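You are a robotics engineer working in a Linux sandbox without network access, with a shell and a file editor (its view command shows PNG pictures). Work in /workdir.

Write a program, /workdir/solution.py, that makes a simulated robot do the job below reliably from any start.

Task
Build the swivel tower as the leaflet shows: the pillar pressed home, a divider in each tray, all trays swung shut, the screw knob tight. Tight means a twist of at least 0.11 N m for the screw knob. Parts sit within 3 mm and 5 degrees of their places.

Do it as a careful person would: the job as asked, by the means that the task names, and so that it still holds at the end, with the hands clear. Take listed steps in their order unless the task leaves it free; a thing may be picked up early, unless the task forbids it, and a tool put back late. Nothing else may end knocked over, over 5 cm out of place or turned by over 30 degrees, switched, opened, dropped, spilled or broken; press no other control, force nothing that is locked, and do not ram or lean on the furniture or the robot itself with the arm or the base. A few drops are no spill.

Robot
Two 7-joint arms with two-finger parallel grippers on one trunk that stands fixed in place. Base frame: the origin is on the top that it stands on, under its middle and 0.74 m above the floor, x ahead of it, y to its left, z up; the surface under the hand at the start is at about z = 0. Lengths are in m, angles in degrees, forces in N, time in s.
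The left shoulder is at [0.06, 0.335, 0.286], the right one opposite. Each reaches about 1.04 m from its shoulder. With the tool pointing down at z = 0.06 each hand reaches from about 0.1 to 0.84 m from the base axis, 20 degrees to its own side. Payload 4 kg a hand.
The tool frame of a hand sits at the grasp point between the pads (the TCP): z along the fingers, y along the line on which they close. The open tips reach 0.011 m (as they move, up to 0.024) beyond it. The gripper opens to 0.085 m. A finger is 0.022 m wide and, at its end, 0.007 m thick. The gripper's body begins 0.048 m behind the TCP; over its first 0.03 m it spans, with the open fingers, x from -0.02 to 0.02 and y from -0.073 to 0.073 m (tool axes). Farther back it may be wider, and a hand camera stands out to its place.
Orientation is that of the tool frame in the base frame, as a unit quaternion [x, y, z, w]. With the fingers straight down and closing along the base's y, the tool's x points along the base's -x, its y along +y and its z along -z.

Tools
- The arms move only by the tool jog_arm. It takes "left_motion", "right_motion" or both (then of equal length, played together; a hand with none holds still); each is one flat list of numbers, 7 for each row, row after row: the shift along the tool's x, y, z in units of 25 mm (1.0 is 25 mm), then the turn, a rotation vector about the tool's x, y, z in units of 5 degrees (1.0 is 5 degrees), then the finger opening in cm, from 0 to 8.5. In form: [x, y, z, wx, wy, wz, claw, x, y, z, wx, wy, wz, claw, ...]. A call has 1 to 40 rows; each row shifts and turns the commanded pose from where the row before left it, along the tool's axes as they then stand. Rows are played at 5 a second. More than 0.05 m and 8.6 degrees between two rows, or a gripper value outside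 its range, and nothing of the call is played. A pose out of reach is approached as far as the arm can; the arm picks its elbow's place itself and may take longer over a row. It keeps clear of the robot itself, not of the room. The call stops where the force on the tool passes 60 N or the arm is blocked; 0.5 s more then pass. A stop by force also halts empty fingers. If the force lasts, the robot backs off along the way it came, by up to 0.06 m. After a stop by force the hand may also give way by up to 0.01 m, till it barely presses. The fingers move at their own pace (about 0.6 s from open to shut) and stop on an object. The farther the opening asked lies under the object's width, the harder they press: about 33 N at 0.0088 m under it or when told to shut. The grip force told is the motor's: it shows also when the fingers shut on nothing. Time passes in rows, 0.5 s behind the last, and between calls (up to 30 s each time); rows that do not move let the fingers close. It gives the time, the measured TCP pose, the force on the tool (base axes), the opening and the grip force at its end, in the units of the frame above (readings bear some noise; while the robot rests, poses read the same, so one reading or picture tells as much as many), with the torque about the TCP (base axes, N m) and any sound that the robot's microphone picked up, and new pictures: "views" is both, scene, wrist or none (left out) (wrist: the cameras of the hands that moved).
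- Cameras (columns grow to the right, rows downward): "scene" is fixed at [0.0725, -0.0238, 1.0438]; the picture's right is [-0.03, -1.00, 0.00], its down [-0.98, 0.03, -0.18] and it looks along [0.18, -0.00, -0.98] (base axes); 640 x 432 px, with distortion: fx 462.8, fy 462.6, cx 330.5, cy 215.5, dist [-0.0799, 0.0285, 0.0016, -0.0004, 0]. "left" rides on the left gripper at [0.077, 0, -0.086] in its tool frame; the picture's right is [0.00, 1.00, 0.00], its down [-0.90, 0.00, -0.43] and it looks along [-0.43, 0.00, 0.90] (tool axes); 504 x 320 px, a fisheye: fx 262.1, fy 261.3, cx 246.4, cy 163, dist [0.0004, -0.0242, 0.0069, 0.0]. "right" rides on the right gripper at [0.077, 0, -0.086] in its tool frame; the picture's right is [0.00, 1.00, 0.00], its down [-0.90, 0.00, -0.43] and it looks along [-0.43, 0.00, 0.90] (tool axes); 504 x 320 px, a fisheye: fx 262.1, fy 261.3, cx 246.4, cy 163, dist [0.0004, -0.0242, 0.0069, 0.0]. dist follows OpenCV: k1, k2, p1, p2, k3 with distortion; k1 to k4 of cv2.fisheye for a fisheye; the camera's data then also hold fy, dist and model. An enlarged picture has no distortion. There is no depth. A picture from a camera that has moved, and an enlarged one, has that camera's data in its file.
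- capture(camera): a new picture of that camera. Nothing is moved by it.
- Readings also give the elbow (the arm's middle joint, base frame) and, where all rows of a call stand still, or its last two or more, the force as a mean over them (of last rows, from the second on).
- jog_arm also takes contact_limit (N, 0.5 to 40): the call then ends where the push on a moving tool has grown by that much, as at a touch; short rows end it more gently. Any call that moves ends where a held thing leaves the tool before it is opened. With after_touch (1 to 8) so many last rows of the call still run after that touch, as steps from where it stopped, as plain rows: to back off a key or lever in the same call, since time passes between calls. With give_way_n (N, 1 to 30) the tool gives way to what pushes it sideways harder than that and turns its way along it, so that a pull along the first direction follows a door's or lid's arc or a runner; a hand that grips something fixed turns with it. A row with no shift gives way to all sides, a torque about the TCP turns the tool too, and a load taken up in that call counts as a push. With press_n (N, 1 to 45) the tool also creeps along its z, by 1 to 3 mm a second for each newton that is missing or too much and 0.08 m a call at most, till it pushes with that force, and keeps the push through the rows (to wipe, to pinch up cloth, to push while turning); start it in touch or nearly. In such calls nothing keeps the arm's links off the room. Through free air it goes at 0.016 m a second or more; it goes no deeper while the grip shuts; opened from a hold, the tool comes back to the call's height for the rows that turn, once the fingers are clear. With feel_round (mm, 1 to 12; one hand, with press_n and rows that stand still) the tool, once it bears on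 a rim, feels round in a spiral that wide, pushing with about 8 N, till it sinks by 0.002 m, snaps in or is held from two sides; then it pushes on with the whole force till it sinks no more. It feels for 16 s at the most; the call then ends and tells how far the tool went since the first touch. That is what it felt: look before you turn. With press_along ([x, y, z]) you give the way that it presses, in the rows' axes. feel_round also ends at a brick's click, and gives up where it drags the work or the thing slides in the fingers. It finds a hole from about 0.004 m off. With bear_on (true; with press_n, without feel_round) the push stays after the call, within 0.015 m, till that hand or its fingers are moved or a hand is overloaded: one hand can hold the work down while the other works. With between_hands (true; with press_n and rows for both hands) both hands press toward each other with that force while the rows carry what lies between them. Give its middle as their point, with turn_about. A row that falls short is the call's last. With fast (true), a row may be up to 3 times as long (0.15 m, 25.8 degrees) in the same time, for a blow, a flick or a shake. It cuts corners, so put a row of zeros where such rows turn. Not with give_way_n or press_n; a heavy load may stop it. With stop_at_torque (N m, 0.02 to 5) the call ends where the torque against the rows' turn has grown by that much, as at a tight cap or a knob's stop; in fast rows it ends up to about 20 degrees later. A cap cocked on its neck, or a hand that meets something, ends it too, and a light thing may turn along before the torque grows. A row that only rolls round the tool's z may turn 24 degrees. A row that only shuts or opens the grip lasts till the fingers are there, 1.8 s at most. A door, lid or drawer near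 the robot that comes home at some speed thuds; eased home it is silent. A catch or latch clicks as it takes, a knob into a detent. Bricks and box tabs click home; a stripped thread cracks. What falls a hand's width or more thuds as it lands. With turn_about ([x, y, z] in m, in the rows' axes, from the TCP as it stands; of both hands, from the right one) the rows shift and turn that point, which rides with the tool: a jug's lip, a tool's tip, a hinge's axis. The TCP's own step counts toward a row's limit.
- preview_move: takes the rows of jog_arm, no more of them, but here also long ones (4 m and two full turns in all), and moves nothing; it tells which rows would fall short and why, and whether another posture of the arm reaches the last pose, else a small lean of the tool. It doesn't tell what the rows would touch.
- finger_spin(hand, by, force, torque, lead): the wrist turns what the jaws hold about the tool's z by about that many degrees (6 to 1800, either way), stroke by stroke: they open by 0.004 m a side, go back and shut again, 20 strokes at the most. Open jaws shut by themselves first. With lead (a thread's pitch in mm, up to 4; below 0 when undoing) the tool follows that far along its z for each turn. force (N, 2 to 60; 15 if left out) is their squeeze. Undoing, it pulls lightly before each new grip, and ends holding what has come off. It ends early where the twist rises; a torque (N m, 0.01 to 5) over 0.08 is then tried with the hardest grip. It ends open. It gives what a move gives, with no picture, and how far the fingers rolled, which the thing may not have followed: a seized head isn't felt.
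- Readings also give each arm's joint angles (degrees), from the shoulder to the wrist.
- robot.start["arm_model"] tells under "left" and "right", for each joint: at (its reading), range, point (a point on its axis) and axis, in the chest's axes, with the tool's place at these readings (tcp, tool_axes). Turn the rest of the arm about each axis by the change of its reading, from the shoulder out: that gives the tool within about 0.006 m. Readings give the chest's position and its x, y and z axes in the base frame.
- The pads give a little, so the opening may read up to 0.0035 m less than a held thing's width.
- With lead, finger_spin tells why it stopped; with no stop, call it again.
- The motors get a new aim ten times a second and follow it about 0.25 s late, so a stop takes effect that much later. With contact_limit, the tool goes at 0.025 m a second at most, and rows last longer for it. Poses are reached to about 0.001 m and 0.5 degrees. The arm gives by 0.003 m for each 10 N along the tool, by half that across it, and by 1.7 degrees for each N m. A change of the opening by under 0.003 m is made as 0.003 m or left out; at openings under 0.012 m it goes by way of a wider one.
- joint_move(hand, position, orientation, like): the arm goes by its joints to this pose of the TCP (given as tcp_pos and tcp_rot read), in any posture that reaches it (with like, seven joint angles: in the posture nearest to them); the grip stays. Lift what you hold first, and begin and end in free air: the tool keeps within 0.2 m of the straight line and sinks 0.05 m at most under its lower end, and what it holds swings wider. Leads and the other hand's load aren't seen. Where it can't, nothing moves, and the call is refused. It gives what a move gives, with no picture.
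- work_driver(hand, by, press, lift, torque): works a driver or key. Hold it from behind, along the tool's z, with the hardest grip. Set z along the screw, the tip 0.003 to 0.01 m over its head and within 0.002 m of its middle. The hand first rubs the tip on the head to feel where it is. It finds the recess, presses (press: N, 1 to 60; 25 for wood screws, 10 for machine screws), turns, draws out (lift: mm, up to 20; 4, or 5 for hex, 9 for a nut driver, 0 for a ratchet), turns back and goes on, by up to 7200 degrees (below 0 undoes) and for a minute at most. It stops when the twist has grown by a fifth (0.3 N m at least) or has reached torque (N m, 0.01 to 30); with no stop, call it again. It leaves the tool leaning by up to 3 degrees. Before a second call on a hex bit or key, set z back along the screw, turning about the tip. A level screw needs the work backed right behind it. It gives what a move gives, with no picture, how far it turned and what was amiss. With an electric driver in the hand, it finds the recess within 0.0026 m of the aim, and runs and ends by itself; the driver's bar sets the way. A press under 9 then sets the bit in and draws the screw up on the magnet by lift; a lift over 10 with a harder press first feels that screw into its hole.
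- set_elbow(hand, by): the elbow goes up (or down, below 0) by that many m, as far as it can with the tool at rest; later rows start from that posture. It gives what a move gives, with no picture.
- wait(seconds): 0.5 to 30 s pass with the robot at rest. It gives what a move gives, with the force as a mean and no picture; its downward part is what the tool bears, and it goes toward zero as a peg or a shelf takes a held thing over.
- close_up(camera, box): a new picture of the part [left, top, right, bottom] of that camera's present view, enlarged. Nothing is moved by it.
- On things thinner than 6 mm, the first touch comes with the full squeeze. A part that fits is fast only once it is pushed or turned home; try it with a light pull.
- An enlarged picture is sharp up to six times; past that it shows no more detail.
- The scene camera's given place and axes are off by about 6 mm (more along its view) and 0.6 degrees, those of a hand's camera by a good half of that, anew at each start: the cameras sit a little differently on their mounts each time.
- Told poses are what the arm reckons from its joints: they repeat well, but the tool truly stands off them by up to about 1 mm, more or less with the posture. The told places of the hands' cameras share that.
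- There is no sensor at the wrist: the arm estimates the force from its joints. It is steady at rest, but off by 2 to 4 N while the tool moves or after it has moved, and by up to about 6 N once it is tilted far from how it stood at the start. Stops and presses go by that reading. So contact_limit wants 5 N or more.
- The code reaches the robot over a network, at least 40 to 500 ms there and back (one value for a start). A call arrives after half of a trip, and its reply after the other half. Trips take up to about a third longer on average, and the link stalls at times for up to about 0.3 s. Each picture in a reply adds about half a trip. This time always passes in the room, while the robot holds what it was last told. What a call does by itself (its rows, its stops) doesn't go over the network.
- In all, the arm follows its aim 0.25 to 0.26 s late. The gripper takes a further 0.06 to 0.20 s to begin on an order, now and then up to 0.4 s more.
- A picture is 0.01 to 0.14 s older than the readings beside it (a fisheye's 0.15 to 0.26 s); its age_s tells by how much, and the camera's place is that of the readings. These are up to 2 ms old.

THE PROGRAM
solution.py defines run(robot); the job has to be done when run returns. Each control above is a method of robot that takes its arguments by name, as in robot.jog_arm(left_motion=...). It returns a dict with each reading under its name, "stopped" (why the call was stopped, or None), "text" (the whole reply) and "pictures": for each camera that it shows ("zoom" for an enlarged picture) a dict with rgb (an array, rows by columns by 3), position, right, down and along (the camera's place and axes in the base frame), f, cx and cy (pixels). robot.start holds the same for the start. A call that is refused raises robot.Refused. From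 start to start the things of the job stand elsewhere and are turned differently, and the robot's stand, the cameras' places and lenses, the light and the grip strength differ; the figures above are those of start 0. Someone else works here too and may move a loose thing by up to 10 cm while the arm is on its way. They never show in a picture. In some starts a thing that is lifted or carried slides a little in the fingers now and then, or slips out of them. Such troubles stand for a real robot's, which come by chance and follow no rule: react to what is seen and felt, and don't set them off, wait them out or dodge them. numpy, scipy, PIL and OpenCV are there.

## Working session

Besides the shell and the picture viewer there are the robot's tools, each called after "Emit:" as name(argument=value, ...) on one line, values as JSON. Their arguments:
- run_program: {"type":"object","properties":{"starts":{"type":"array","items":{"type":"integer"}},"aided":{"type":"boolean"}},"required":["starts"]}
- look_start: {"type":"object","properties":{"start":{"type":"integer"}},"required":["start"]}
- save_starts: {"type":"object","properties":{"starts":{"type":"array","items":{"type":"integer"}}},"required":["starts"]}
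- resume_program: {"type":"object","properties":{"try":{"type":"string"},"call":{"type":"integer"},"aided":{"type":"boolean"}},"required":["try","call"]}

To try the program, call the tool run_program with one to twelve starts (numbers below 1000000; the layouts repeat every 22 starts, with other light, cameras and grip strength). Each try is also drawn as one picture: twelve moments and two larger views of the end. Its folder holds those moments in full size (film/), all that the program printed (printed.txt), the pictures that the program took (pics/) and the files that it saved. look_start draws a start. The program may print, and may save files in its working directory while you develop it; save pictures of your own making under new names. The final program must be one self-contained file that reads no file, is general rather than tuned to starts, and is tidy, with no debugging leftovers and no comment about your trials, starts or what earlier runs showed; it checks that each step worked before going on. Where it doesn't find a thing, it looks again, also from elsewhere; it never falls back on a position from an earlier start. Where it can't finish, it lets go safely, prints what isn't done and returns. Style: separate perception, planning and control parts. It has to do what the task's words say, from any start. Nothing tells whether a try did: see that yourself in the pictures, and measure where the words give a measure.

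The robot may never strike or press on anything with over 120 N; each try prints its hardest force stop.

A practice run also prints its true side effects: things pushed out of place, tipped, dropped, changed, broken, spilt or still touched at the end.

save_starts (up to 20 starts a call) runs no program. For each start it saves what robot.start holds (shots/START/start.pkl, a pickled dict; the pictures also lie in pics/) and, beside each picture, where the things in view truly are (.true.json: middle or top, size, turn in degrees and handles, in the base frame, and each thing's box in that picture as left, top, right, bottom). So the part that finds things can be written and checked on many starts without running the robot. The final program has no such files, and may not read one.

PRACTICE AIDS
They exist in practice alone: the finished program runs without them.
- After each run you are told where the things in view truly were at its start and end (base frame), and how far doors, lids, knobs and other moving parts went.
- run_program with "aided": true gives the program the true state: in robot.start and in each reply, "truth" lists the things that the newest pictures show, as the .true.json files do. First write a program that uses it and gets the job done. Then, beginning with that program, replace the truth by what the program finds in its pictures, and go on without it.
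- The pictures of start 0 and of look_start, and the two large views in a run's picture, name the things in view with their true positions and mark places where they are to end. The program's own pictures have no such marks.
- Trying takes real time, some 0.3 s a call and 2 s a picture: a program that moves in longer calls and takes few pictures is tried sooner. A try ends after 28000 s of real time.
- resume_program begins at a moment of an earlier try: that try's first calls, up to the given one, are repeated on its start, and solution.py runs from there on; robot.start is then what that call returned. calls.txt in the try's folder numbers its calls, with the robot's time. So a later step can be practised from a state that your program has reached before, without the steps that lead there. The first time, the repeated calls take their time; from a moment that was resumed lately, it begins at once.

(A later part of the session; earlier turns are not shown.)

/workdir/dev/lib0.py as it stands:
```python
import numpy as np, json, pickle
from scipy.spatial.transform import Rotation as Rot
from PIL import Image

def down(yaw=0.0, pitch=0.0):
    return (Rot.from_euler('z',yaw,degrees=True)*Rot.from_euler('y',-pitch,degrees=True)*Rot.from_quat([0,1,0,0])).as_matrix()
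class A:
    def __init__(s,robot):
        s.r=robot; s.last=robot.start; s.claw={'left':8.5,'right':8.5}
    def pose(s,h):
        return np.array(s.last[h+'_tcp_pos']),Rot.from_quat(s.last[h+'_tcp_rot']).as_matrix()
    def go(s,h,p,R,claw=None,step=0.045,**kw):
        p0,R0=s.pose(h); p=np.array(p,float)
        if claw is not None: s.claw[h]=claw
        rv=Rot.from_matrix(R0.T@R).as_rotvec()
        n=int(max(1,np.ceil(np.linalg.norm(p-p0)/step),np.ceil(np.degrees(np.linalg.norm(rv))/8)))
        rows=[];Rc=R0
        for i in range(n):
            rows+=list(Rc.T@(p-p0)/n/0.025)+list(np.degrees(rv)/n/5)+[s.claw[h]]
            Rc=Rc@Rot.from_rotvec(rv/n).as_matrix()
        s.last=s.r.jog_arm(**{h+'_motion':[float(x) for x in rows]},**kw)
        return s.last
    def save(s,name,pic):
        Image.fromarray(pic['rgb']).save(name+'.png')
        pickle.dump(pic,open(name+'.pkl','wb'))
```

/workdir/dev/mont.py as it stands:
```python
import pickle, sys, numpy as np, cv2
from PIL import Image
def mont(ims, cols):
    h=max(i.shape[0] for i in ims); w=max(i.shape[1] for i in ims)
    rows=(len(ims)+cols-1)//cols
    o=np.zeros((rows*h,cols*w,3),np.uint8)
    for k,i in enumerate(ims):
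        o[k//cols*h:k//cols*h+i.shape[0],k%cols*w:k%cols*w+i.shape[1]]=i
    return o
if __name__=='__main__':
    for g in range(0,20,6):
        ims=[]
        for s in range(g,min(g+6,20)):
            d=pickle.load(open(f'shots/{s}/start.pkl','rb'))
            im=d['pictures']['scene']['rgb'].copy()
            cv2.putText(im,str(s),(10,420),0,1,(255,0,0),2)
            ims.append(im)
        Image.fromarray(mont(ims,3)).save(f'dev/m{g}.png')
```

Emit:
run_program(starts=[0], aided=true)

```text
start 0: the program ran to its end; ended at 20 s after 20 calls; force stops 0; side effects: none; picture: runs/002_start0/film.png
truly, at the start (base frame, m): tower foot middle [0.259, -0.058, 0.076], turned 17.0 degrees; blue round tray middle [0.276, -0.271, 0.012], turned -22.0 degrees; white divider middle [0.48, -0.233, 0.018], turned 0.0 degrees; green round tray middle [0.207, 0.213, 0.012], turned -80.0 degrees; white divider middle [0.48, -0.259, 0.018], turned 0.0 degrees; yellow round tray middle [0.396, -0.148, 0.012], turned -1.0 degrees; white divider middle [0.48, -0.285, 0.018], turned 0.0 degrees; orange round tray middle [0.266, 0.096, 0.012], turned -78.0 degrees; white divider middle [0.48, -0.311, 0.018], turned 0.0 degrees; red round tray middle [0.449, 0.125, 0.012], turned 102.0 degrees; white divider middle [0.48, -0.337, 0.018], turned 0.0 degrees; tower lid middle [0.419, -0.006, 0.012], turned -77.0 degrees; white pillar middle [0.475, -0.13, 0.068], turned -90.0 degrees; screw knob middle [0.379, -0.297, 0.011], turned 85.0 degrees; leaflet middle [0.639, -0.09, 0.133], turned -90.0 degrees; jute twine reel middle [0.395, 0.215, 0.022], turned -90.0 degrees
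truly, at the end (base frame, m): tower foot middle [0.259, -0.058, 0.076], turned 17.0 degrees; blue round tray middle [0.276, -0.271, 0.012], turned -22.0 degrees; white divider middle [0.48, -0.233, 0.018], turned 0.0 degrees; green round tray middle [0.207, 0.213, 0.012], turned -80.0 degrees; white divider middle [0.48, -0.259, 0.018], turned 0.0 degrees; yellow round tray middle [0.396, -0.148, 0.012], turned -1.0 degrees; white divider middle [0.48, -0.285, 0.018], turned 0.0 degrees; orange round tray middle [0.266, 0.096, 0.012], turned -78.0 degrees; white divider middle [0.48, -0.311, 0.018], turned 0.0 degrees; red round tray middle [0.449, 0.125, 0.012], turned 102.0 degrees; white divider middle [0.48, -0.337, 0.018], turned 0.0 degrees; tower lid middle [0.419, -0.006, 0.012], turned -77.0 degrees; white pillar middle [0.475, -0.13, 0.068], turned -90.0 degrees; screw knob middle [0.379, -0.297, 0.011], turned 85.0 degrees; leaflet middle [0.639, -0.09, 0.133], turned -90.0 degrees; yellow pot lid middle [0.49, -0.448, 0.013], turned -90.0 degrees
clock: 1.7
left_tcp_pos: [0.4291, 0.1657, 0.3503]
left_tcp_rot: [0.0, 1.0, 0.0, 0.0]
left_wrist_force: [0.1, 0.4, -0.5]
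left_ft_torque: [-0.08, 0.02, -0.01]
left_finger_gap: 0.0851
left_grasp_force: 0.1
left_joint angles: [4.2, 14.4, -25.9, 83.4, 6.3, 83.6, 149.8]
left_elbow: [0.1621, 0.3279, 0.6941]
right_tcp_pos: [0.4773, -0.0889, 0.2905]
right_tcp_rot: [0.0, 0.971, 0.0, 0.241]
right_wrist_force: [-1.8, -0.3, 2.5]
right_ft_torque: [0.14, 0.06, 0.0]
right_finger_gap: 0.0851
right_grasp_force: 0.2
right_joint angles: [11.2, 14.3, -37.3, 103.5, 37.8, 50.7, 113.0]
right_elbow: [0.1589, -0.3171, 0.695]
right joints allow a turn about the tool's z of: [300.0, -90.0]
chest position: [0.0, 0.0001, 0.2858]
chest axes: [[1.0, 0.0, 0.0], [0.0, 1.0, 0.0], [0.0, 0.0, 1.0]]
taken dict_keys(['stopped', 'text', 'taken', 'truth', 'pictures'])
2.07 times; it has an f, cx and cy of its own
2.07 times; it has an f, cx and cy of its own
2.07 times; it has an f, cx and cy of its own
2.07 times; it has an f, cx and cy of its own
2.07 times; it has an f, cx and cy of its own
2.07 times; it has an f, cx and cy of its own
2.07 times; it has an f, cx and cy of its own
2.07 times; it has an f, cx and cy of its own
2.07 times; it has an f, cx and cy of its own
{'position': array([ 0.4176, -0.2202,  0.1696]), 'right': array([-9.0e-04,  1.0e+00, -2.4e-03]), 'down': array([0.5959, 0.0025, 0.803 ]), 'along': array([ 8.030e-01, -8.000e-04, -5.959e-01]), 'f': 542.8, 'cx': 242.5, 'cy': 259.2, 'age_s': 0.158} (504, 504, 3)
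```

```bash
cd /workdir; ls -R runs/002_start0 | head -80; cat runs/002_start0/calls.txt | cut -c1-200; python3 - <<'E'
import sys; sys.path.insert(0,'dev')
from mont import mont
from PIL import Image; import numpy as np,glob
d=glob.glob('runs/002_start0/**/leaf00.png',recursive=True)[0][:-10]
ims=[np.array(Image.open(f'{d}leaf{i}{j}.png'))[::-1,::-1] for j in range(3) for i in range(3)]
Image.fromarray(mont(ims,3)).save('dev/v.png')
E
```

```text
runs/002_start0:
calls.txt
film
film.png
leaf.pkl
leaf.png
leaf00.pkl
leaf00.png
leaf01.pkl
leaf01.png
leaf02.pkl
leaf02.png
leaf10.pkl
leaf10.png
leaf11.pkl
leaf11.png
leaf12.pkl
leaf12.png
leaf20.pkl
leaf20.png
leaf21.pkl
leaf21.png
leaf22.pkl
leaf22.png
pics
printed.txt
solution.py

runs/002_start0/film:
00_0s.png
01_0s.png
02_6s.png
03_6s.png
04_6s.png
05_12s.png
06_12s.png
07_17s.png
08_17s.png
09_17s.png
10_20s.png
11_20s.png

runs/002_start0/pics:
000_left.json
000_left.png
000_right.json
000_right.png
000_scene.json
000_scene.png
002_right.json
002_right.png
004_zoom.json
004_zoom.png
007_zoom.json
007_zoom.png
009_zoom.json
009_zoom.png
011_zoom.json
011_zoom.png
014_zoom.json
014_zoom.png
016_zoom.json
016_zoom.png
018_zoom.json
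018_zoom.png
021_zoom.json
021_zoom.png
023_zoom.json
023_zoom.png
1 1.7 s jog_arm
2 1.9 s capture
3 3.8 s jog_arm
4 3.9 s close_up
5 5.5 s jog_arm
6 5.7 s close_up
7 7.5 s jog_arm
8 7.7 s close_up
9 9.8 s jog_arm
10 10.1 s close_up
11 11.7 s jog_arm
12 11.9 s close_up
13 13.3 s jog_arm
14 13.4 s close_up
15 15.6 s jog_arm
16 15.8 s close_up
17 17.4 s jog_arm
18 17.5 s close_up
19 19.2 s jog_arm
20 19.4 s close_up
```

View /workdir/dev/v.png

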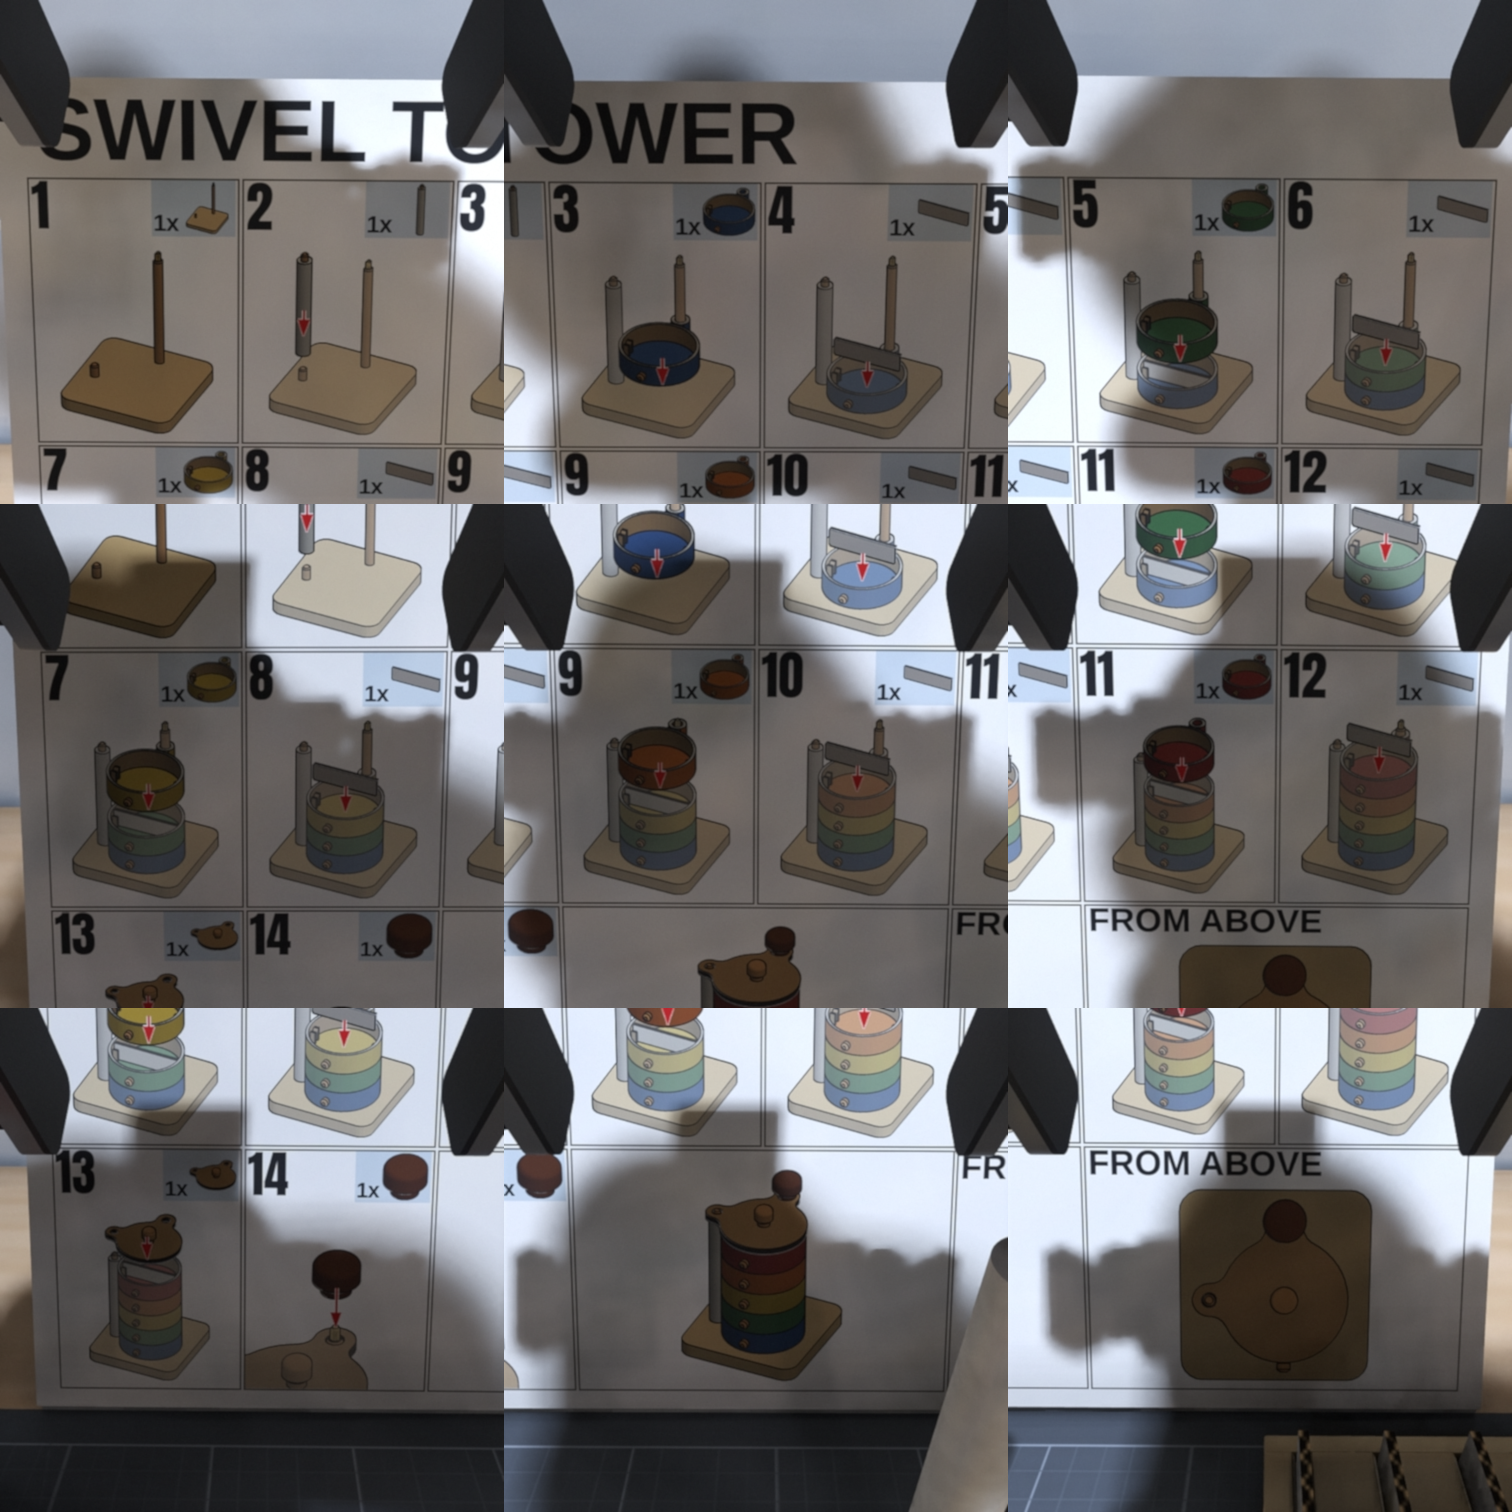

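```bash
cd /workdir; cat dev/lib0.py > solution.py; cat >> solution.py <<'E'
def look(a,h,name,target,yaw,elev,dist,size):
    # elev: camera's angle from vertical
    R=down(yaw,elev-25.5)
    al=R@np.array([-0.43,0,0.903])
    cam=np.array(target)-al*dist
    p=cam-R@np.array([0.077,0,-0.086])
    p0,_=a.pose(h)
    a.go(h,[p0[0],p0[1],max(p0[2],0.22)],a.pose(h)[1])
    a.go(h,[p[0],p[1],max(p[2],0.22)],R)
    r=a.go(h,p,R)
    print(name,p,r[h+'_tcp_pos'],r['stopped'])
    w=262*size/dist/2
    r=a.r.close_up(camera=h,box=[246-w,163-w,246+w,163+w])
    a.save(name,r['pictures']['zoom'])
def run(robot):
    a=A(robot)
    print(robot.start['truth'])
    a.go('left',[0.35,0.45,0.35],down())
    look(a,'right','blue0',[0.276,-0.271,0.012],0,0,0.2,0.13)
    look(a,'right','blue1',[0.276,-0.271,0.012],0,35,0.2,0.13)
    look(a,'right','blue2',[0.276,-0.271,0.012],70,45,0.22,0.13)
    look(a,'right','knob0',[0.379,-0.297,0.011],0,0,0.18,0.05)
    look(a,'right','knob1',[0.379,-0.297,0.011],0,55,0.2,0.05)
    look(a,'right','rack0',[0.48,-0.285,0.018],0,0,0.22,0.18)
    look(a,'right','rack1',[0.48,-0.285,0.018],0,40,0.22,0.18)
    look(a,'right','rack2',[0.48,-0.285,0.018],70,45,0.22,0.18)
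    look(a,'right','pil0',[0.475,-0.13,0.07],0,50,0.25,0.17)
    look(a,'right','pil1',[0.475,-0.13,0.125],0,50,0.2,0.05)
    look(a,'right','pil2',[0.475,-0.13,0.01],0,40,0.3,0.07)
    look(a,'right','lid0',[0.419,-0.006,0.01],0,0,0.28,0.14)
    look(a,'right','lid1',[0.419,-0.006,0.01],20,40,0.28,0.14)
    look(a,'right','foot0',[0.259,-0.058,0.01],0,0,0.32,0.2)
    look(a,'right','foot1',[0.259,-0.058,0.06],60,50,0.3,0.22)
    look(a,'right','foot2',[0.285,-0.02,0.14],60,60,0.2,0.07)
E
```

```text
(no output)
```

Emit:
run_program(starts=[0], aided=true)

```text
start 0: the program ran to its end; ended at 82 s after 65 calls; force stops 0; side effects: none; picture: runs/003_start0/film.png
truly, at the start (base frame, m): tower foot middle [0.259, -0.058, 0.076], turned 17.0 degrees; blue round tray middle [0.276, -0.271, 0.012], turned -22.0 degrees; white divider middle [0.48, -0.233, 0.018], turned 0.0 degrees; green round tray middle [0.207, 0.213, 0.012], turned -80.0 degrees; white divider middle [0.48, -0.259, 0.018], turned 0.0 degrees; yellow round tray middle [0.396, -0.148, 0.012], turned -1.0 degrees; white divider middle [0.48, -0.285, 0.018], turned 0.0 degrees; orange round tray middle [0.266, 0.096, 0.012], turned -78.0 degrees; white divider middle [0.48, -0.311, 0.018], turned 0.0 degrees; red round tray middle [0.449, 0.125, 0.012], turned 102.0 degrees; white divider middle [0.48, -0.337, 0.018], turned 0.0 degrees; tower lid middle [0.419, -0.006, 0.012], turned -77.0 degrees; white pillar middle [0.475, -0.13, 0.068], turned -90.0 degrees; screw knob middle [0.379, -0.297, 0.011], turned 85.0 degrees; leaflet middle [0.639, -0.09, 0.133], turned -90.0 degrees; jute twine reel middle [0.395, 0.215, 0.022], turned -90.0 degrees
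truly, at the end (base frame, m): tower foot middle [0.259, -0.058, 0.076], turned 17.0 degrees; blue round tray middle [0.276, -0.271, 0.012], turned -22.0 degrees; white divider middle [0.48, -0.233, 0.018], turned 0.0 degrees; green round tray middle [0.207, 0.213, 0.012], turned -80.0 degrees; white divider middle [0.48, -0.259, 0.018], turned 0.0 degrees; yellow round tray middle [0.396, -0.148, 0.012], turned -1.0 degrees; white divider middle [0.48, -0.285, 0.018], turned 0.0 degrees; orange round tray middle [0.266, 0.096, 0.012], turned -78.0 degrees; white divider middle [0.48, -0.311, 0.018], turned 0.0 degrees; red round tray middle [0.449, 0.125, 0.012], turned 102.0 degrees; white divider middle [0.48, -0.337, 0.018], turned 0.0 degrees; tower lid middle [0.419, -0.006, 0.012], turned -77.0 degrees; white pillar middle [0.475, -0.13, 0.068], turned -90.0 degrees; screw knob middle [0.379, -0.297, 0.011], turned 85.0 degrees; big cardboard bundle middle [0.465, 0.47, 0.018], turned -90.0 degrees; black thread reel middle [0.225, -0.39, 0.017], turned -90.0 degrees
op_z': [0.008, 0.028]}, {'name': 'orange round tray', 'centre': [0.266, 0.096, 0.012], 'size': [0.082, 0.11, 0.024], 'yaw': -78.0, 'tilt': 0, 'foot_top_z': [0.0, 0.024]}, {'name': 'white divider', 'centre': [0.48, -0.311, 0.018], 'size': [0.074, 0.003, 0.02], 'yaw': 0.0, 'tilt': 0, 'foot_top_z': [0.008, 0.028]}, {'name': 'red round tray', 'centre': [0.449, 0.125, 0.012], 'size': [0.082, 0.11, 0.024], 'yaw': 102.0, 'tilt': 0, 'foot_top_z': [0.0, 0.024]}, {'name': 'white divider', 'centre': [0.48, -0.337, 0.018], 'size': [0.074, 0.003, 0.02], 'yaw': 0.0, 'tilt': 0, 'foot_top_z': [0.008, 0.028]}, {'name': 'tower lid', 'centre': [0.419, -0.006, 0.012], 'size': [0.102, 0.107, 0.025], 'yaw': -77.0, 'tilt':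 0, 'foot_top_z': [0.0, 0.025]}, {'name': 'white pillar', 'centre': [0.475, -0.13, 0.068], 'size': [0.016, 0.016, 0.129], 'yaw': -90.0, 'tilt': 0, 'foot_top_z': [0.004, 0.133]}, {'name': 'screw knob', 'centre': [0.379, -0.297, 0.011], 'size': [0.028, 0.028, 0.021], 'yaw': 85.0, 'tilt': 0, 'foot_top_z': [0.0, 0.021]}, {'name': 'leaflet', 'centre': [0.639, -0.09, 0.133], 'size': [0.42, 0.193, 0.265], 'yaw': -90.0, 'tilt': 0, 'foot_top_z': [0.0, 0.265]}, {'name': 'jute twine reel', 'centre': [0.395, 0.215, 0.022], 'size': [0.038, 0.038, 0.044], 'yaw': -90.0, 'tilt': 0, 'foot_top_z': [0.0, 0.044]}]
blue0 [ 0.30860308 -0.271       0.10125917] [0.309, -0.2708, 0.1013] None
blue1 [ 0.25150993 -0.271       0.10381719] [0.2524, -0.2703, 0.1592] None
blue2 [ 0.25746348 -0.32192868  0.11232299] [0.2574, -0.3221, 0.1624] None
knob0 [ 0.41159029 -0.297       0.08025608] [0.4111, -0.297, 0.0804] None
knob1 [ 0.32458353 -0.297       0.08890384] [0.329, -0.2967, 0.2202] None
rack0 [ 0.51261588 -0.285       0.12726225] [0.5128, -0.2856, 0.1271] None
rack1 [ 0.43475279 -0.285       0.12266483] [0.4353, -0.2842, 0.1219] None
rack2 [ 0.46146348 -0.33592868  0.11832299] [0.4588, -0.332, 0.2091] None
pil0 [ 0.3892928  -0.13        0.18451894] [0.3887, -0.1302, 0.1842] None
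pil1 [ 0.42758037 -0.13        0.2073501 ] [0.4273, -0.1302, 0.2076] None
pil2 [ 0.37836106 -0.13        0.17599074] [0.3781, -0.1299, 0.1764] None
lid0 [ 0.45165427 -0.006       0.17927151] [0.4306, -0.0439, 0.2186] None
lid1 [ 0.34026221 -0.03465821  0.16065926] [0.3408, -0.0348, 0.174] None
foot0 [ 0.29167986 -0.058       0.21927768] [0.2918, -0.0579, 0.2185] None
foot1 [ 0.19700262 -0.16538262  0.20668779] [0.2024, -0.1604, 0.2207] None
foot2 [ 0.25450042 -0.07282683  0.21286468] [0.2384, -0.101, 0.2222] None
```

```bash
cd /workdir; cat > dev/show.py <<'E'
import sys; sys.path.insert(0,'/workdir/dev')
from mont import mont
from PIL import Image; import numpy as np,cv2
cols=int(sys.argv[1]); ims=[]
for f in sys.argv[2:]:
    im=np.array(Image.open(f).convert('RGB')).copy()
    cv2.putText(im,f.split('/')[-1][:-4],(5,18),0,0.6,(255,255,0),1)
    ims.append(im)
Image.fromarray(mont(ims,cols)).save('/workdir/dev/v.png')
E
d=runs/003_start0; python3 dev/show.py 3 $d/{blue0,blue1,blue2,knob0,knob1,rack0,rack1,rack2,pil0}.png; cp dev/v.png dev/v1.png; python3 dev/show.py 4 $d/{pil1,pil2,lid0,lid1,foot0,foot1,foot2}.png; cat $d/calls.txt | head -30
```

```text
1 3.7 s jog_arm
2 4.5 s jog_arm
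3 6.2 s jog_arm
4 7.6 s jog_arm
5 7.8 s close_up
6 9.4 s jog_arm
7 11.3 s jog_arm
8 12.9 s jog_arm
9 13.1 s close_up
10 14.6 s jog_arm
11 17.6 s jog_arm
12 18.7 s jog_arm
13 18.9 s close_up
14 20.2 s jog_arm
15 23.1 s jog_arm
16 24.6 s jog_arm
17 24.8 s close_up
18 26.6 s jog_arm
19 28.7 s jog_arm
20 29.6 s jog_arm
21 29.8 s close_up
22 31.0 s jog_arm
23 33.3 s jog_arm
24 34.6 s jog_arm
25 34.8 s close_up
26 36.3 s jog_arm
27 38.0 s jog_arm
28 39.5 s jog_arm
29 39.6 s close_up
30 41.4 s jog_arm
```

View /workdir/dev/v1.png

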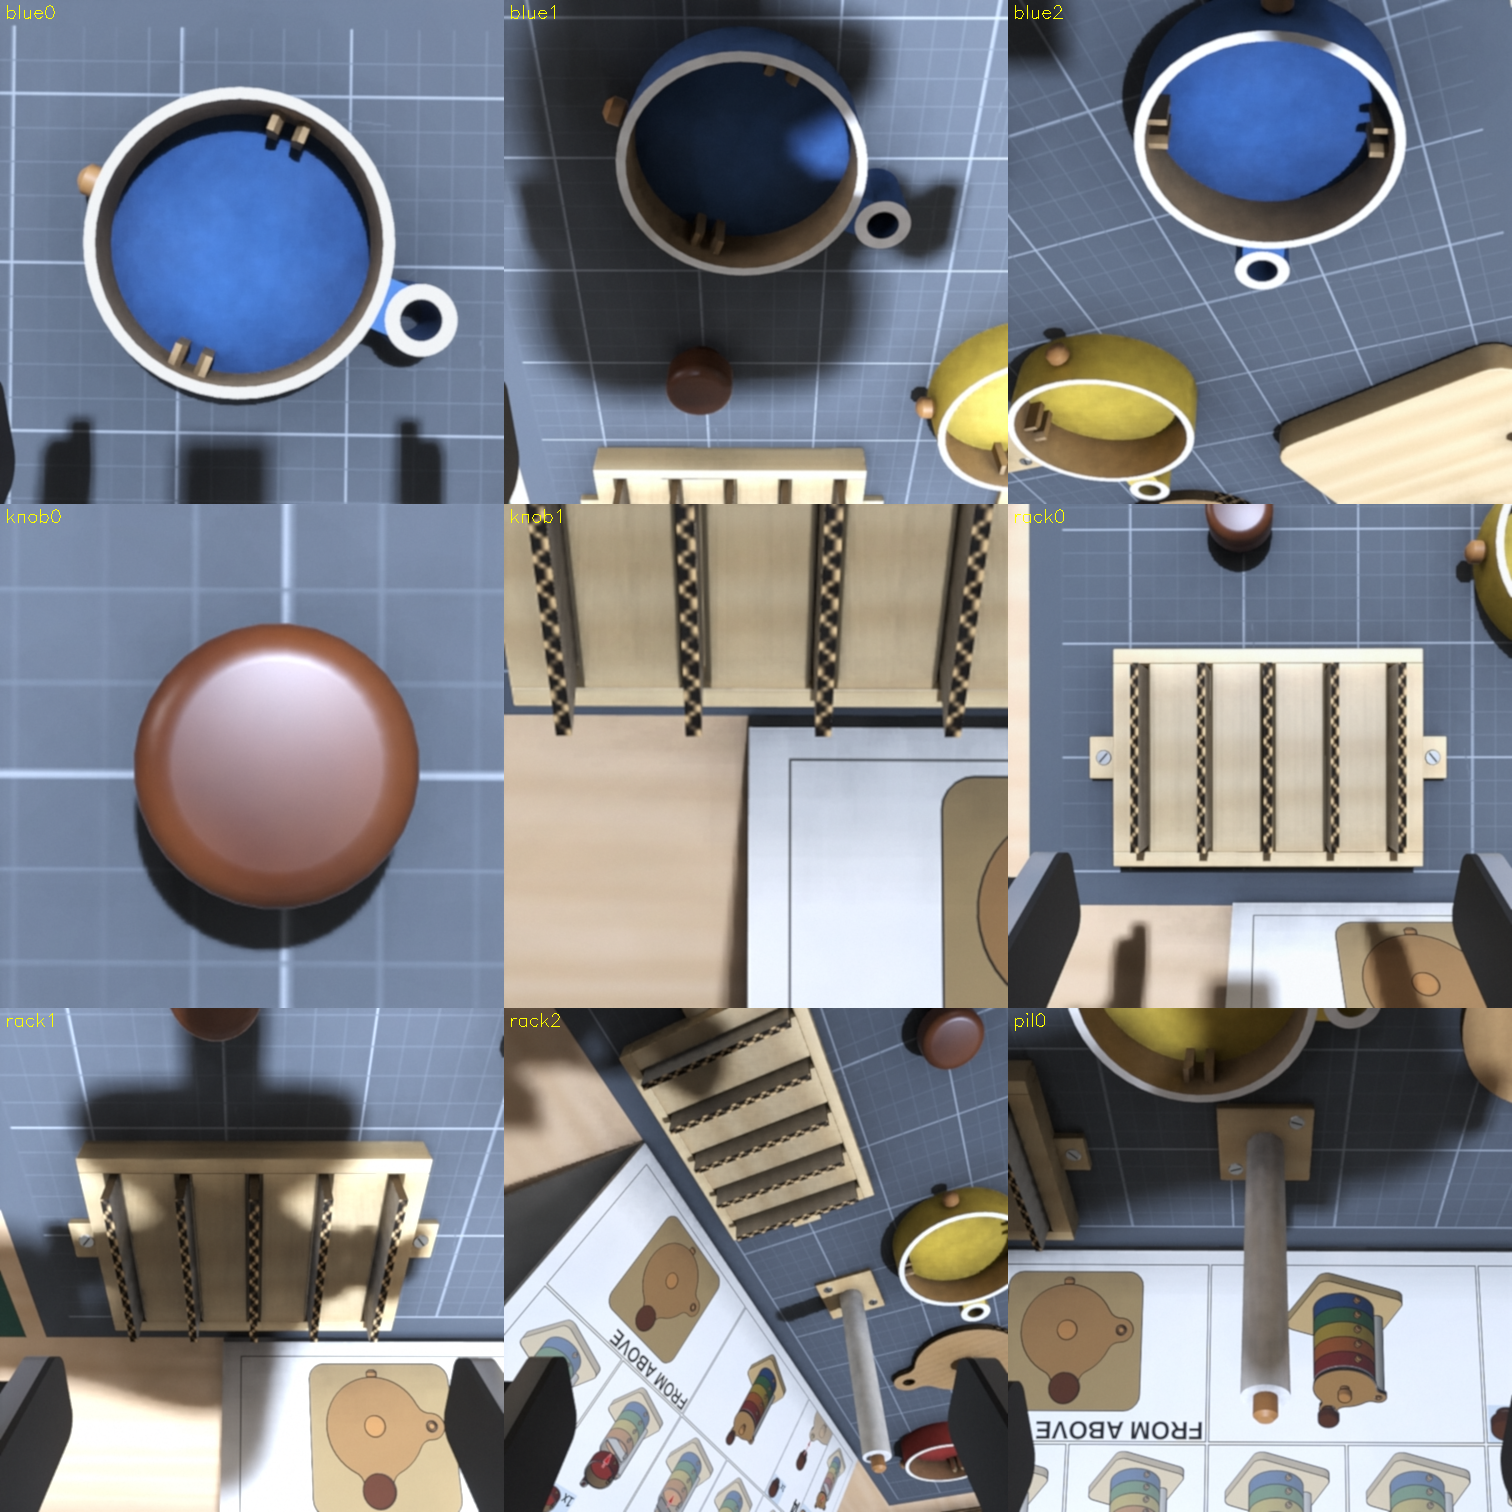

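View /workdir/dev/v.png

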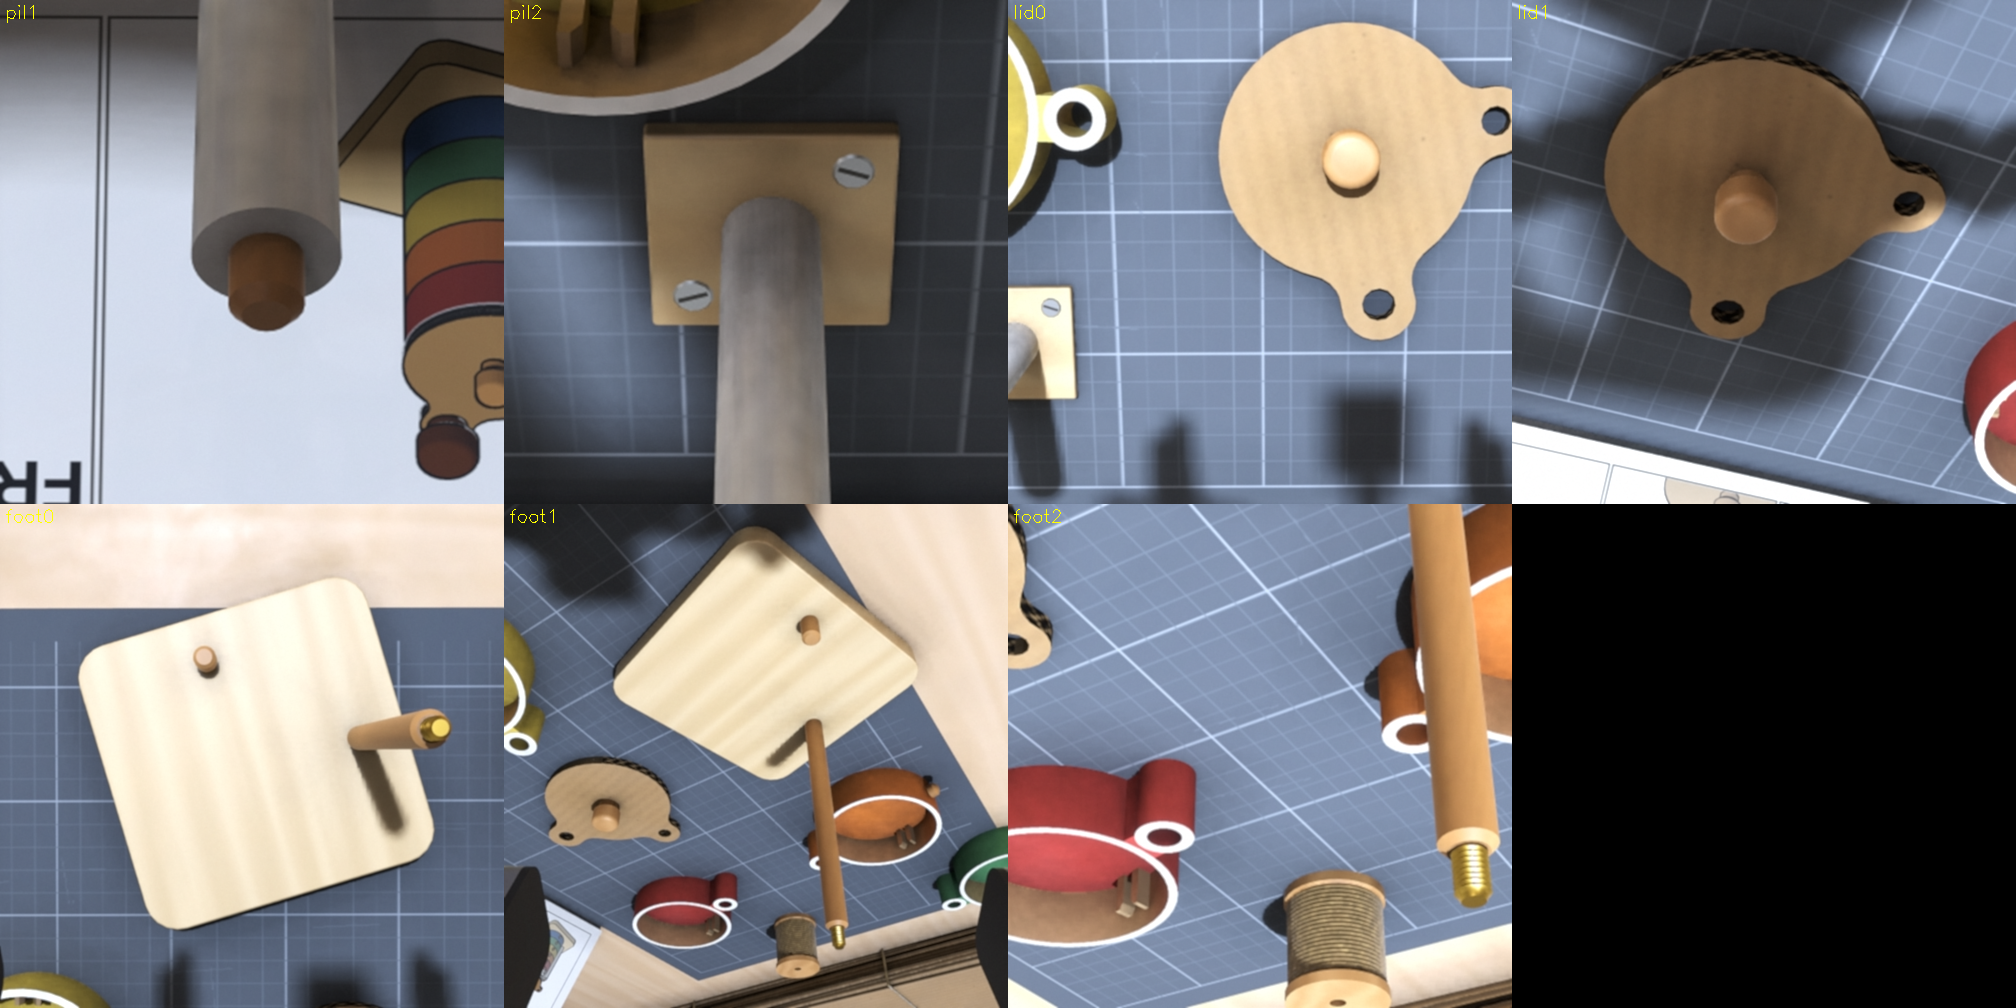

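```bash
cd /workdir; python3 - <<'E'
import pickle,numpy as np
np.set_printoptions(precision=3,suppress=True,linewidth=200)
for s in range(20):
    d=pickle.load(open(f'shots/{s}/start.pkl','rb'))
    m=d['arm_model']; p=d['pictures']
    print(s,d['chest position'],np.array(m['left']['point'][1]),np.array(m['right']['point'][1]),d['left_tcp_pos'],d['right_tcp_pos'],p['scene']['position'],p['scene']['f'],p['left']['f'],p['left']['rgb'].shape,p['scene']['rgb'].shape, d['left_joint angles'][-1],d['right_joint angles'][-1])
print(d['pictures']['left'].keys(), d['pictures']['left']['dist'],d['pictures']['right']['dist'])
E
```

```text
0 [0.0, 0.0001, 0.2858] [0.06  0.335 0.   ] [ 0.059 -0.335  0.   ] [0.4292, 0.1656, 0.3504] [0.4243, -0.1759, 0.3156] [ 0.072 -0.024  1.044] 462.8 262.1 (320, 504, 3) (432, 640, 3) 149.8 144.2
1 [-0.0, 0.0001, 0.2858] [0.062 0.335 0.   ] [ 0.057 -0.334  0.   ] [0.4517, 0.0872, 0.3114] [0.4772, -0.2614, 0.3262] [-0.322  0.498  0.62 ] 548.7 262.1 (320, 504, 3) (432, 640, 3) 141.2 140.4
2 [0.0001, 0.0001, 0.2856] [0.057 0.335 0.   ] [ 0.06  -0.335  0.   ] [0.404, 0.2199, 0.321] [0.4423, -0.1251, 0.3148] [-0.079 -0.051  1.001] 497.0 262.1 (320, 504, 3) (432, 640, 3) 145.5 139.9
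3 [0.0, -0.0001, 0.2859] [0.061 0.335 0.   ] [ 0.057 -0.334  0.   ] [0.4411, 0.1293, 0.3209] [0.4657, -0.2799, 0.3063] [-0.085  0.468  0.794] 481.7 262.1 (320, 504, 3) (432, 640, 3) 143.3 137.5
4 [0.0001, 0.0, 0.2858] [0.062 0.335 0.   ] [ 0.063 -0.334  0.   ] [0.5404, 0.0526, 0.3472] [0.4641, -0.4117, 0.259] [-0.061  0.382  0.887] 437.8 262.1 (320, 504, 3) (432, 640, 3) 143.2 -134.4
5 [0.0, -0.0001, 0.2858] [0.058 0.335 0.   ] [ 0.06  -0.335  0.   ] [0.4812, 0.2532, 0.2682] [0.441, -0.1292, 0.2903] [0.047 0.029 1.037] 524.9 262.1 (320, 504, 3) (432, 640, 3) 153.8 138.3
6 [0.0001, -0.0, 0.2858] [0.059 0.335 0.   ] [ 0.064 -0.333  0.   ] [0.4548, 0.5621, 0.3358] [0.3714, 0.064, 0.2786] [0.108 0.737 0.861] 457.8 262.1 (320, 504, 3) (432, 640, 3) -137.7 128.4
7 [0.0, -0.0, 0.2858] [0.06  0.335 0.   ] [ 0.056 -0.334  0.   ] [0.4332, 0.1558, 0.3457] [0.4527, -0.3013, 0.3231] [-0.109  0.389  0.896] 406.2 262.1 (320, 504, 3) (432, 640, 3) 145.2 140.0
8 [0.0001, -0.0, 0.286] [0.06  0.335 0.   ] [ 0.063 -0.334  0.   ] [0.5216, 0.1538, 0.2429] [0.4963, -0.3681, 0.2673] [-0.072  0.413  0.933] 410.5 262.1 (320, 504, 3) (432, 640, 3) 141.6 -149.8
9 [-0.0, 0.0001, 0.2859] [0.063 0.335 0.   ] [ 0.059 -0.335  0.   ] [0.543, -0.0205, 0.2896] [0.4472, -0.548, 0.2819] [ 0.043 -0.931  0.635] 446.3 262.1 (320, 504, 3) (432, 640, 3) 140.0 -139.4
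10 [-0.0001, -0.0002, 0.2857] [0.056 0.334 0.   ] [ 0.061 -0.335  0.   ] [0.459, 0.2921, 0.2485] [0.4457, -0.114, 0.3093] [-0.187  0.504  0.8  ] 460.2 262.1 (320, 504, 3) (432, 640, 3) 138.3 140.4
11 [-0.0001, -0.0, 0.2856] [0.061 0.335 0.   ] [ 0.064 -0.334  0.   ] [0.4237, 0.4616, 0.2538] [0.3753, 0.027, 0.2622] [0.106 0.78  0.872] 501.7 262.1 (320, 504, 3) (432, 640, 3) -148.2 131.7
12 [0.0, 0.0, 0.2856] [0.059 0.335 0.   ] [ 0.058 -0.335  0.   ] [0.4281, 0.1676, 0.3206] [0.4874, -0.2413, 0.2722] [ 0.051 -0.152  1.022] 449.7 262.1 (320, 504, 3) (432, 640, 3) 145.5 143.1
13 [0.0001, 0.0, 0.2858] [0.062 0.335 0.   ] [ 0.064 -0.333  0.   ] [0.4278, 0.4589, 0.3361] [0.3726, 0.0527, 0.3443] [0.12  1.116 0.844] 496.1 262.1 (320, 504, 3) (432, 640, 3) -146.2 129.5
14 [-0.0002, 0.0002, 0.2858] [0.06  0.335 0.   ] [ 0.057 -0.334  0.   ] [0.4365, 0.1448, 0.2773] [0.5057, -0.2974, 0.2907] [-0.106  0.389  0.845] 401.6 262.1 (320, 504, 3) (432, 640, 3) 143.6 148.7
15 [0.0, -0.0001, 0.2858] [0.061 0.335 0.   ] [ 0.064 -0.333  0.   ] [0.3889, 0.4314, 0.3296] [0.3714, 0.0598, 0.2704] [-0.076 -0.306  0.761] 475.3 262.1 (320, 504, 3) (432, 640, 3) -159.0 129.1
16 [-0.0001, -0.0, 0.2861] [0.064 0.334 0.   ] [ 0.063 -0.334  0.   ] [0.3765, -0.0028, 0.2759] [0.4472, -0.4267, 0.2806] [-0.185  0.435  0.611] 512.3 262.1 (320, 504, 3) (432, 640, 3) 131.1 -133.6
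17 [-0.0, -0.0, 0.2858] [0.058 0.335 0.   ] [ 0.064 -0.334  0.   ] [0.4144, 0.629, 0.3093] [0.3749, 0.0299, 0.2938] [-0.215  0.858  0.622] 548.7 262.1 (320, 504, 3) (432, 640, 3) -130.5 131.6
18 [-0.0, 0.0001, 0.2857] [0.058 0.335 0.   ] [ 0.06  -0.335  0.   ] [0.4947, 0.2253, 0.2833] [0.4343, -0.1508, 0.3112] [ 0.094 -0.725  0.642] 506.1 262.1 (320, 504, 3) (432, 640, 3) 145.5 142.4
19 [0.0, -0.0, 0.2857] [0.057 0.334 0.   ] [ 0.064 -0.334  0.   ] [0.4173, 0.6259, 0.2643] [0.376, 0.0045, 0.2937] [-0.079  0.873  0.744] 501.1 262.1 (320, 504, 3) (432, 640, 3) -139.6 133.3
dict_keys(['position', 'right', 'down', 'along', 'f', 'cx', 'cy', 'fy', 'dist', 'model', 'age_s', 'rgb']) [ 0.    -0.024  0.007  0.   ] [ 0.    -0.024  0.007  0.   ]
```

View /workdir/runs/003_start0/film.png

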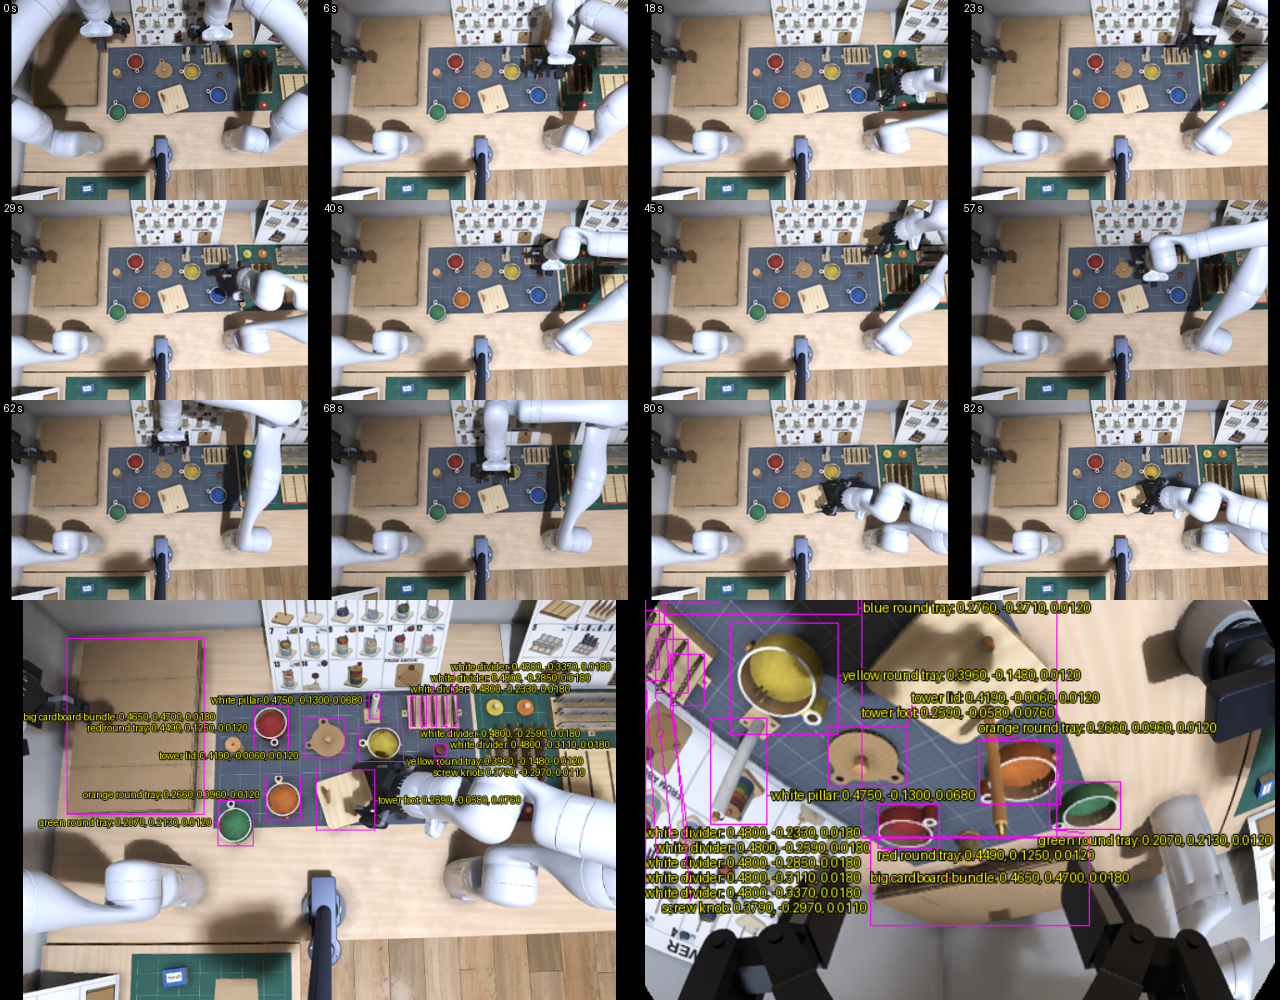

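```bash
cd /workdir; cat dev/lib0.py > solution.py; cat >> solution.py <<'E'
import time
def rows_to(a,h,p,R,n=4):
    p0,R0=a.pose(h); p=np.array(p,float)
    rv=Rot.from_matrix(R0.T@R).as_rotvec()
    rows=[];Rc=R0
    for i in range(n):
        rows+=list(Rc.T@(p-p0)/n/0.025)+list(np.degrees(rv)/n/5)+[a.claw[h]]
        Rc=Rc@Rot.from_rotvec(rv/n).as_matrix()
    return [float(x) for x in rows]
def short(r,h):
    return '\n'.join(l for l in r['text'].split('\n') if not l.startswith(('left_' if h=='right' else 'right_','chest')))
def run(robot):
    a=A(robot)
    print([m for m in dir(robot) if not m.startswith('_')])
    for p,R in [([0.25,-0.27,0.1],down(0,10)),([0.15,-0.3,0.03],down(0,0)),([0.15,-0.3,0.03],down(0,-25)),([0.3,0.3,0.03],down(60,0)),([0.43,0.1,0.33],down(0,0)),([0.05,-0.16,0.03],down(0,0)),([0.3,-0.1,0.1],down(179,0)),([0.3,-0.1,0.1],down(-179,0))]:
        r=robot.preview_move(right_motion=rows_to(a,'right',p,R))
        print(p,{k:v for k,v in r.items() if k not in('truth','pictures')})
    r=a.go('right',[0.25,-0.27,0.1],down(0,10)); print(short(r,'right')); print(r.keys())
    r=a.go('right',[0.3,-0.27,0.25],down(0,0)); print(short(r,'right'))
    for yaw in (170,-170,90):
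      try:
        r=robot.joint_move(hand='right',position=[0.3,-0.2,0.28],orientation=list(Rot.from_matrix(down(yaw,0)).as_quat())); a.last=r
        print(short(r,'right'))
      except robot.Refused as e: print('refused',e)
    a.go('left',[0.33,0.2,0.3],down(0,0))
    # right camera looks at left gripper horizontally
    R=down(90,64.5)
    cam=np.array([0.33,-0.15,0.38]); p=cam-R@np.array([0.077,0,-0.086])
    r=robot.joint_move(hand='right',position=list(p),orientation=list(Rot.from_matrix(R).as_quat())); a.last=r
    print(short(r,'right'))
    for yaw,claw in ((0,8.5),(90,8.5),(90,0),(-90,0),(90,3.0)):
        r=a.go('left',[0.33,0.2,0.3],down(yaw,0),claw=claw)
        r=a.go('left',[0.33,0.2,0.3],down(yaw,0),claw=claw)
        print(short(r,'left'))
        z=robot.close_up(camera='right',box=[146,63,346,263])
        z['pictures']['zoom']['tcp']=a.pose('left')
        a.save(f'g{yaw}_{claw}',z['pictures']['zoom'])
        a.save(f'own{yaw}_{claw}',robot.capture(camera='left')['pictures']['left'])
E
```

```text
(no output)
```

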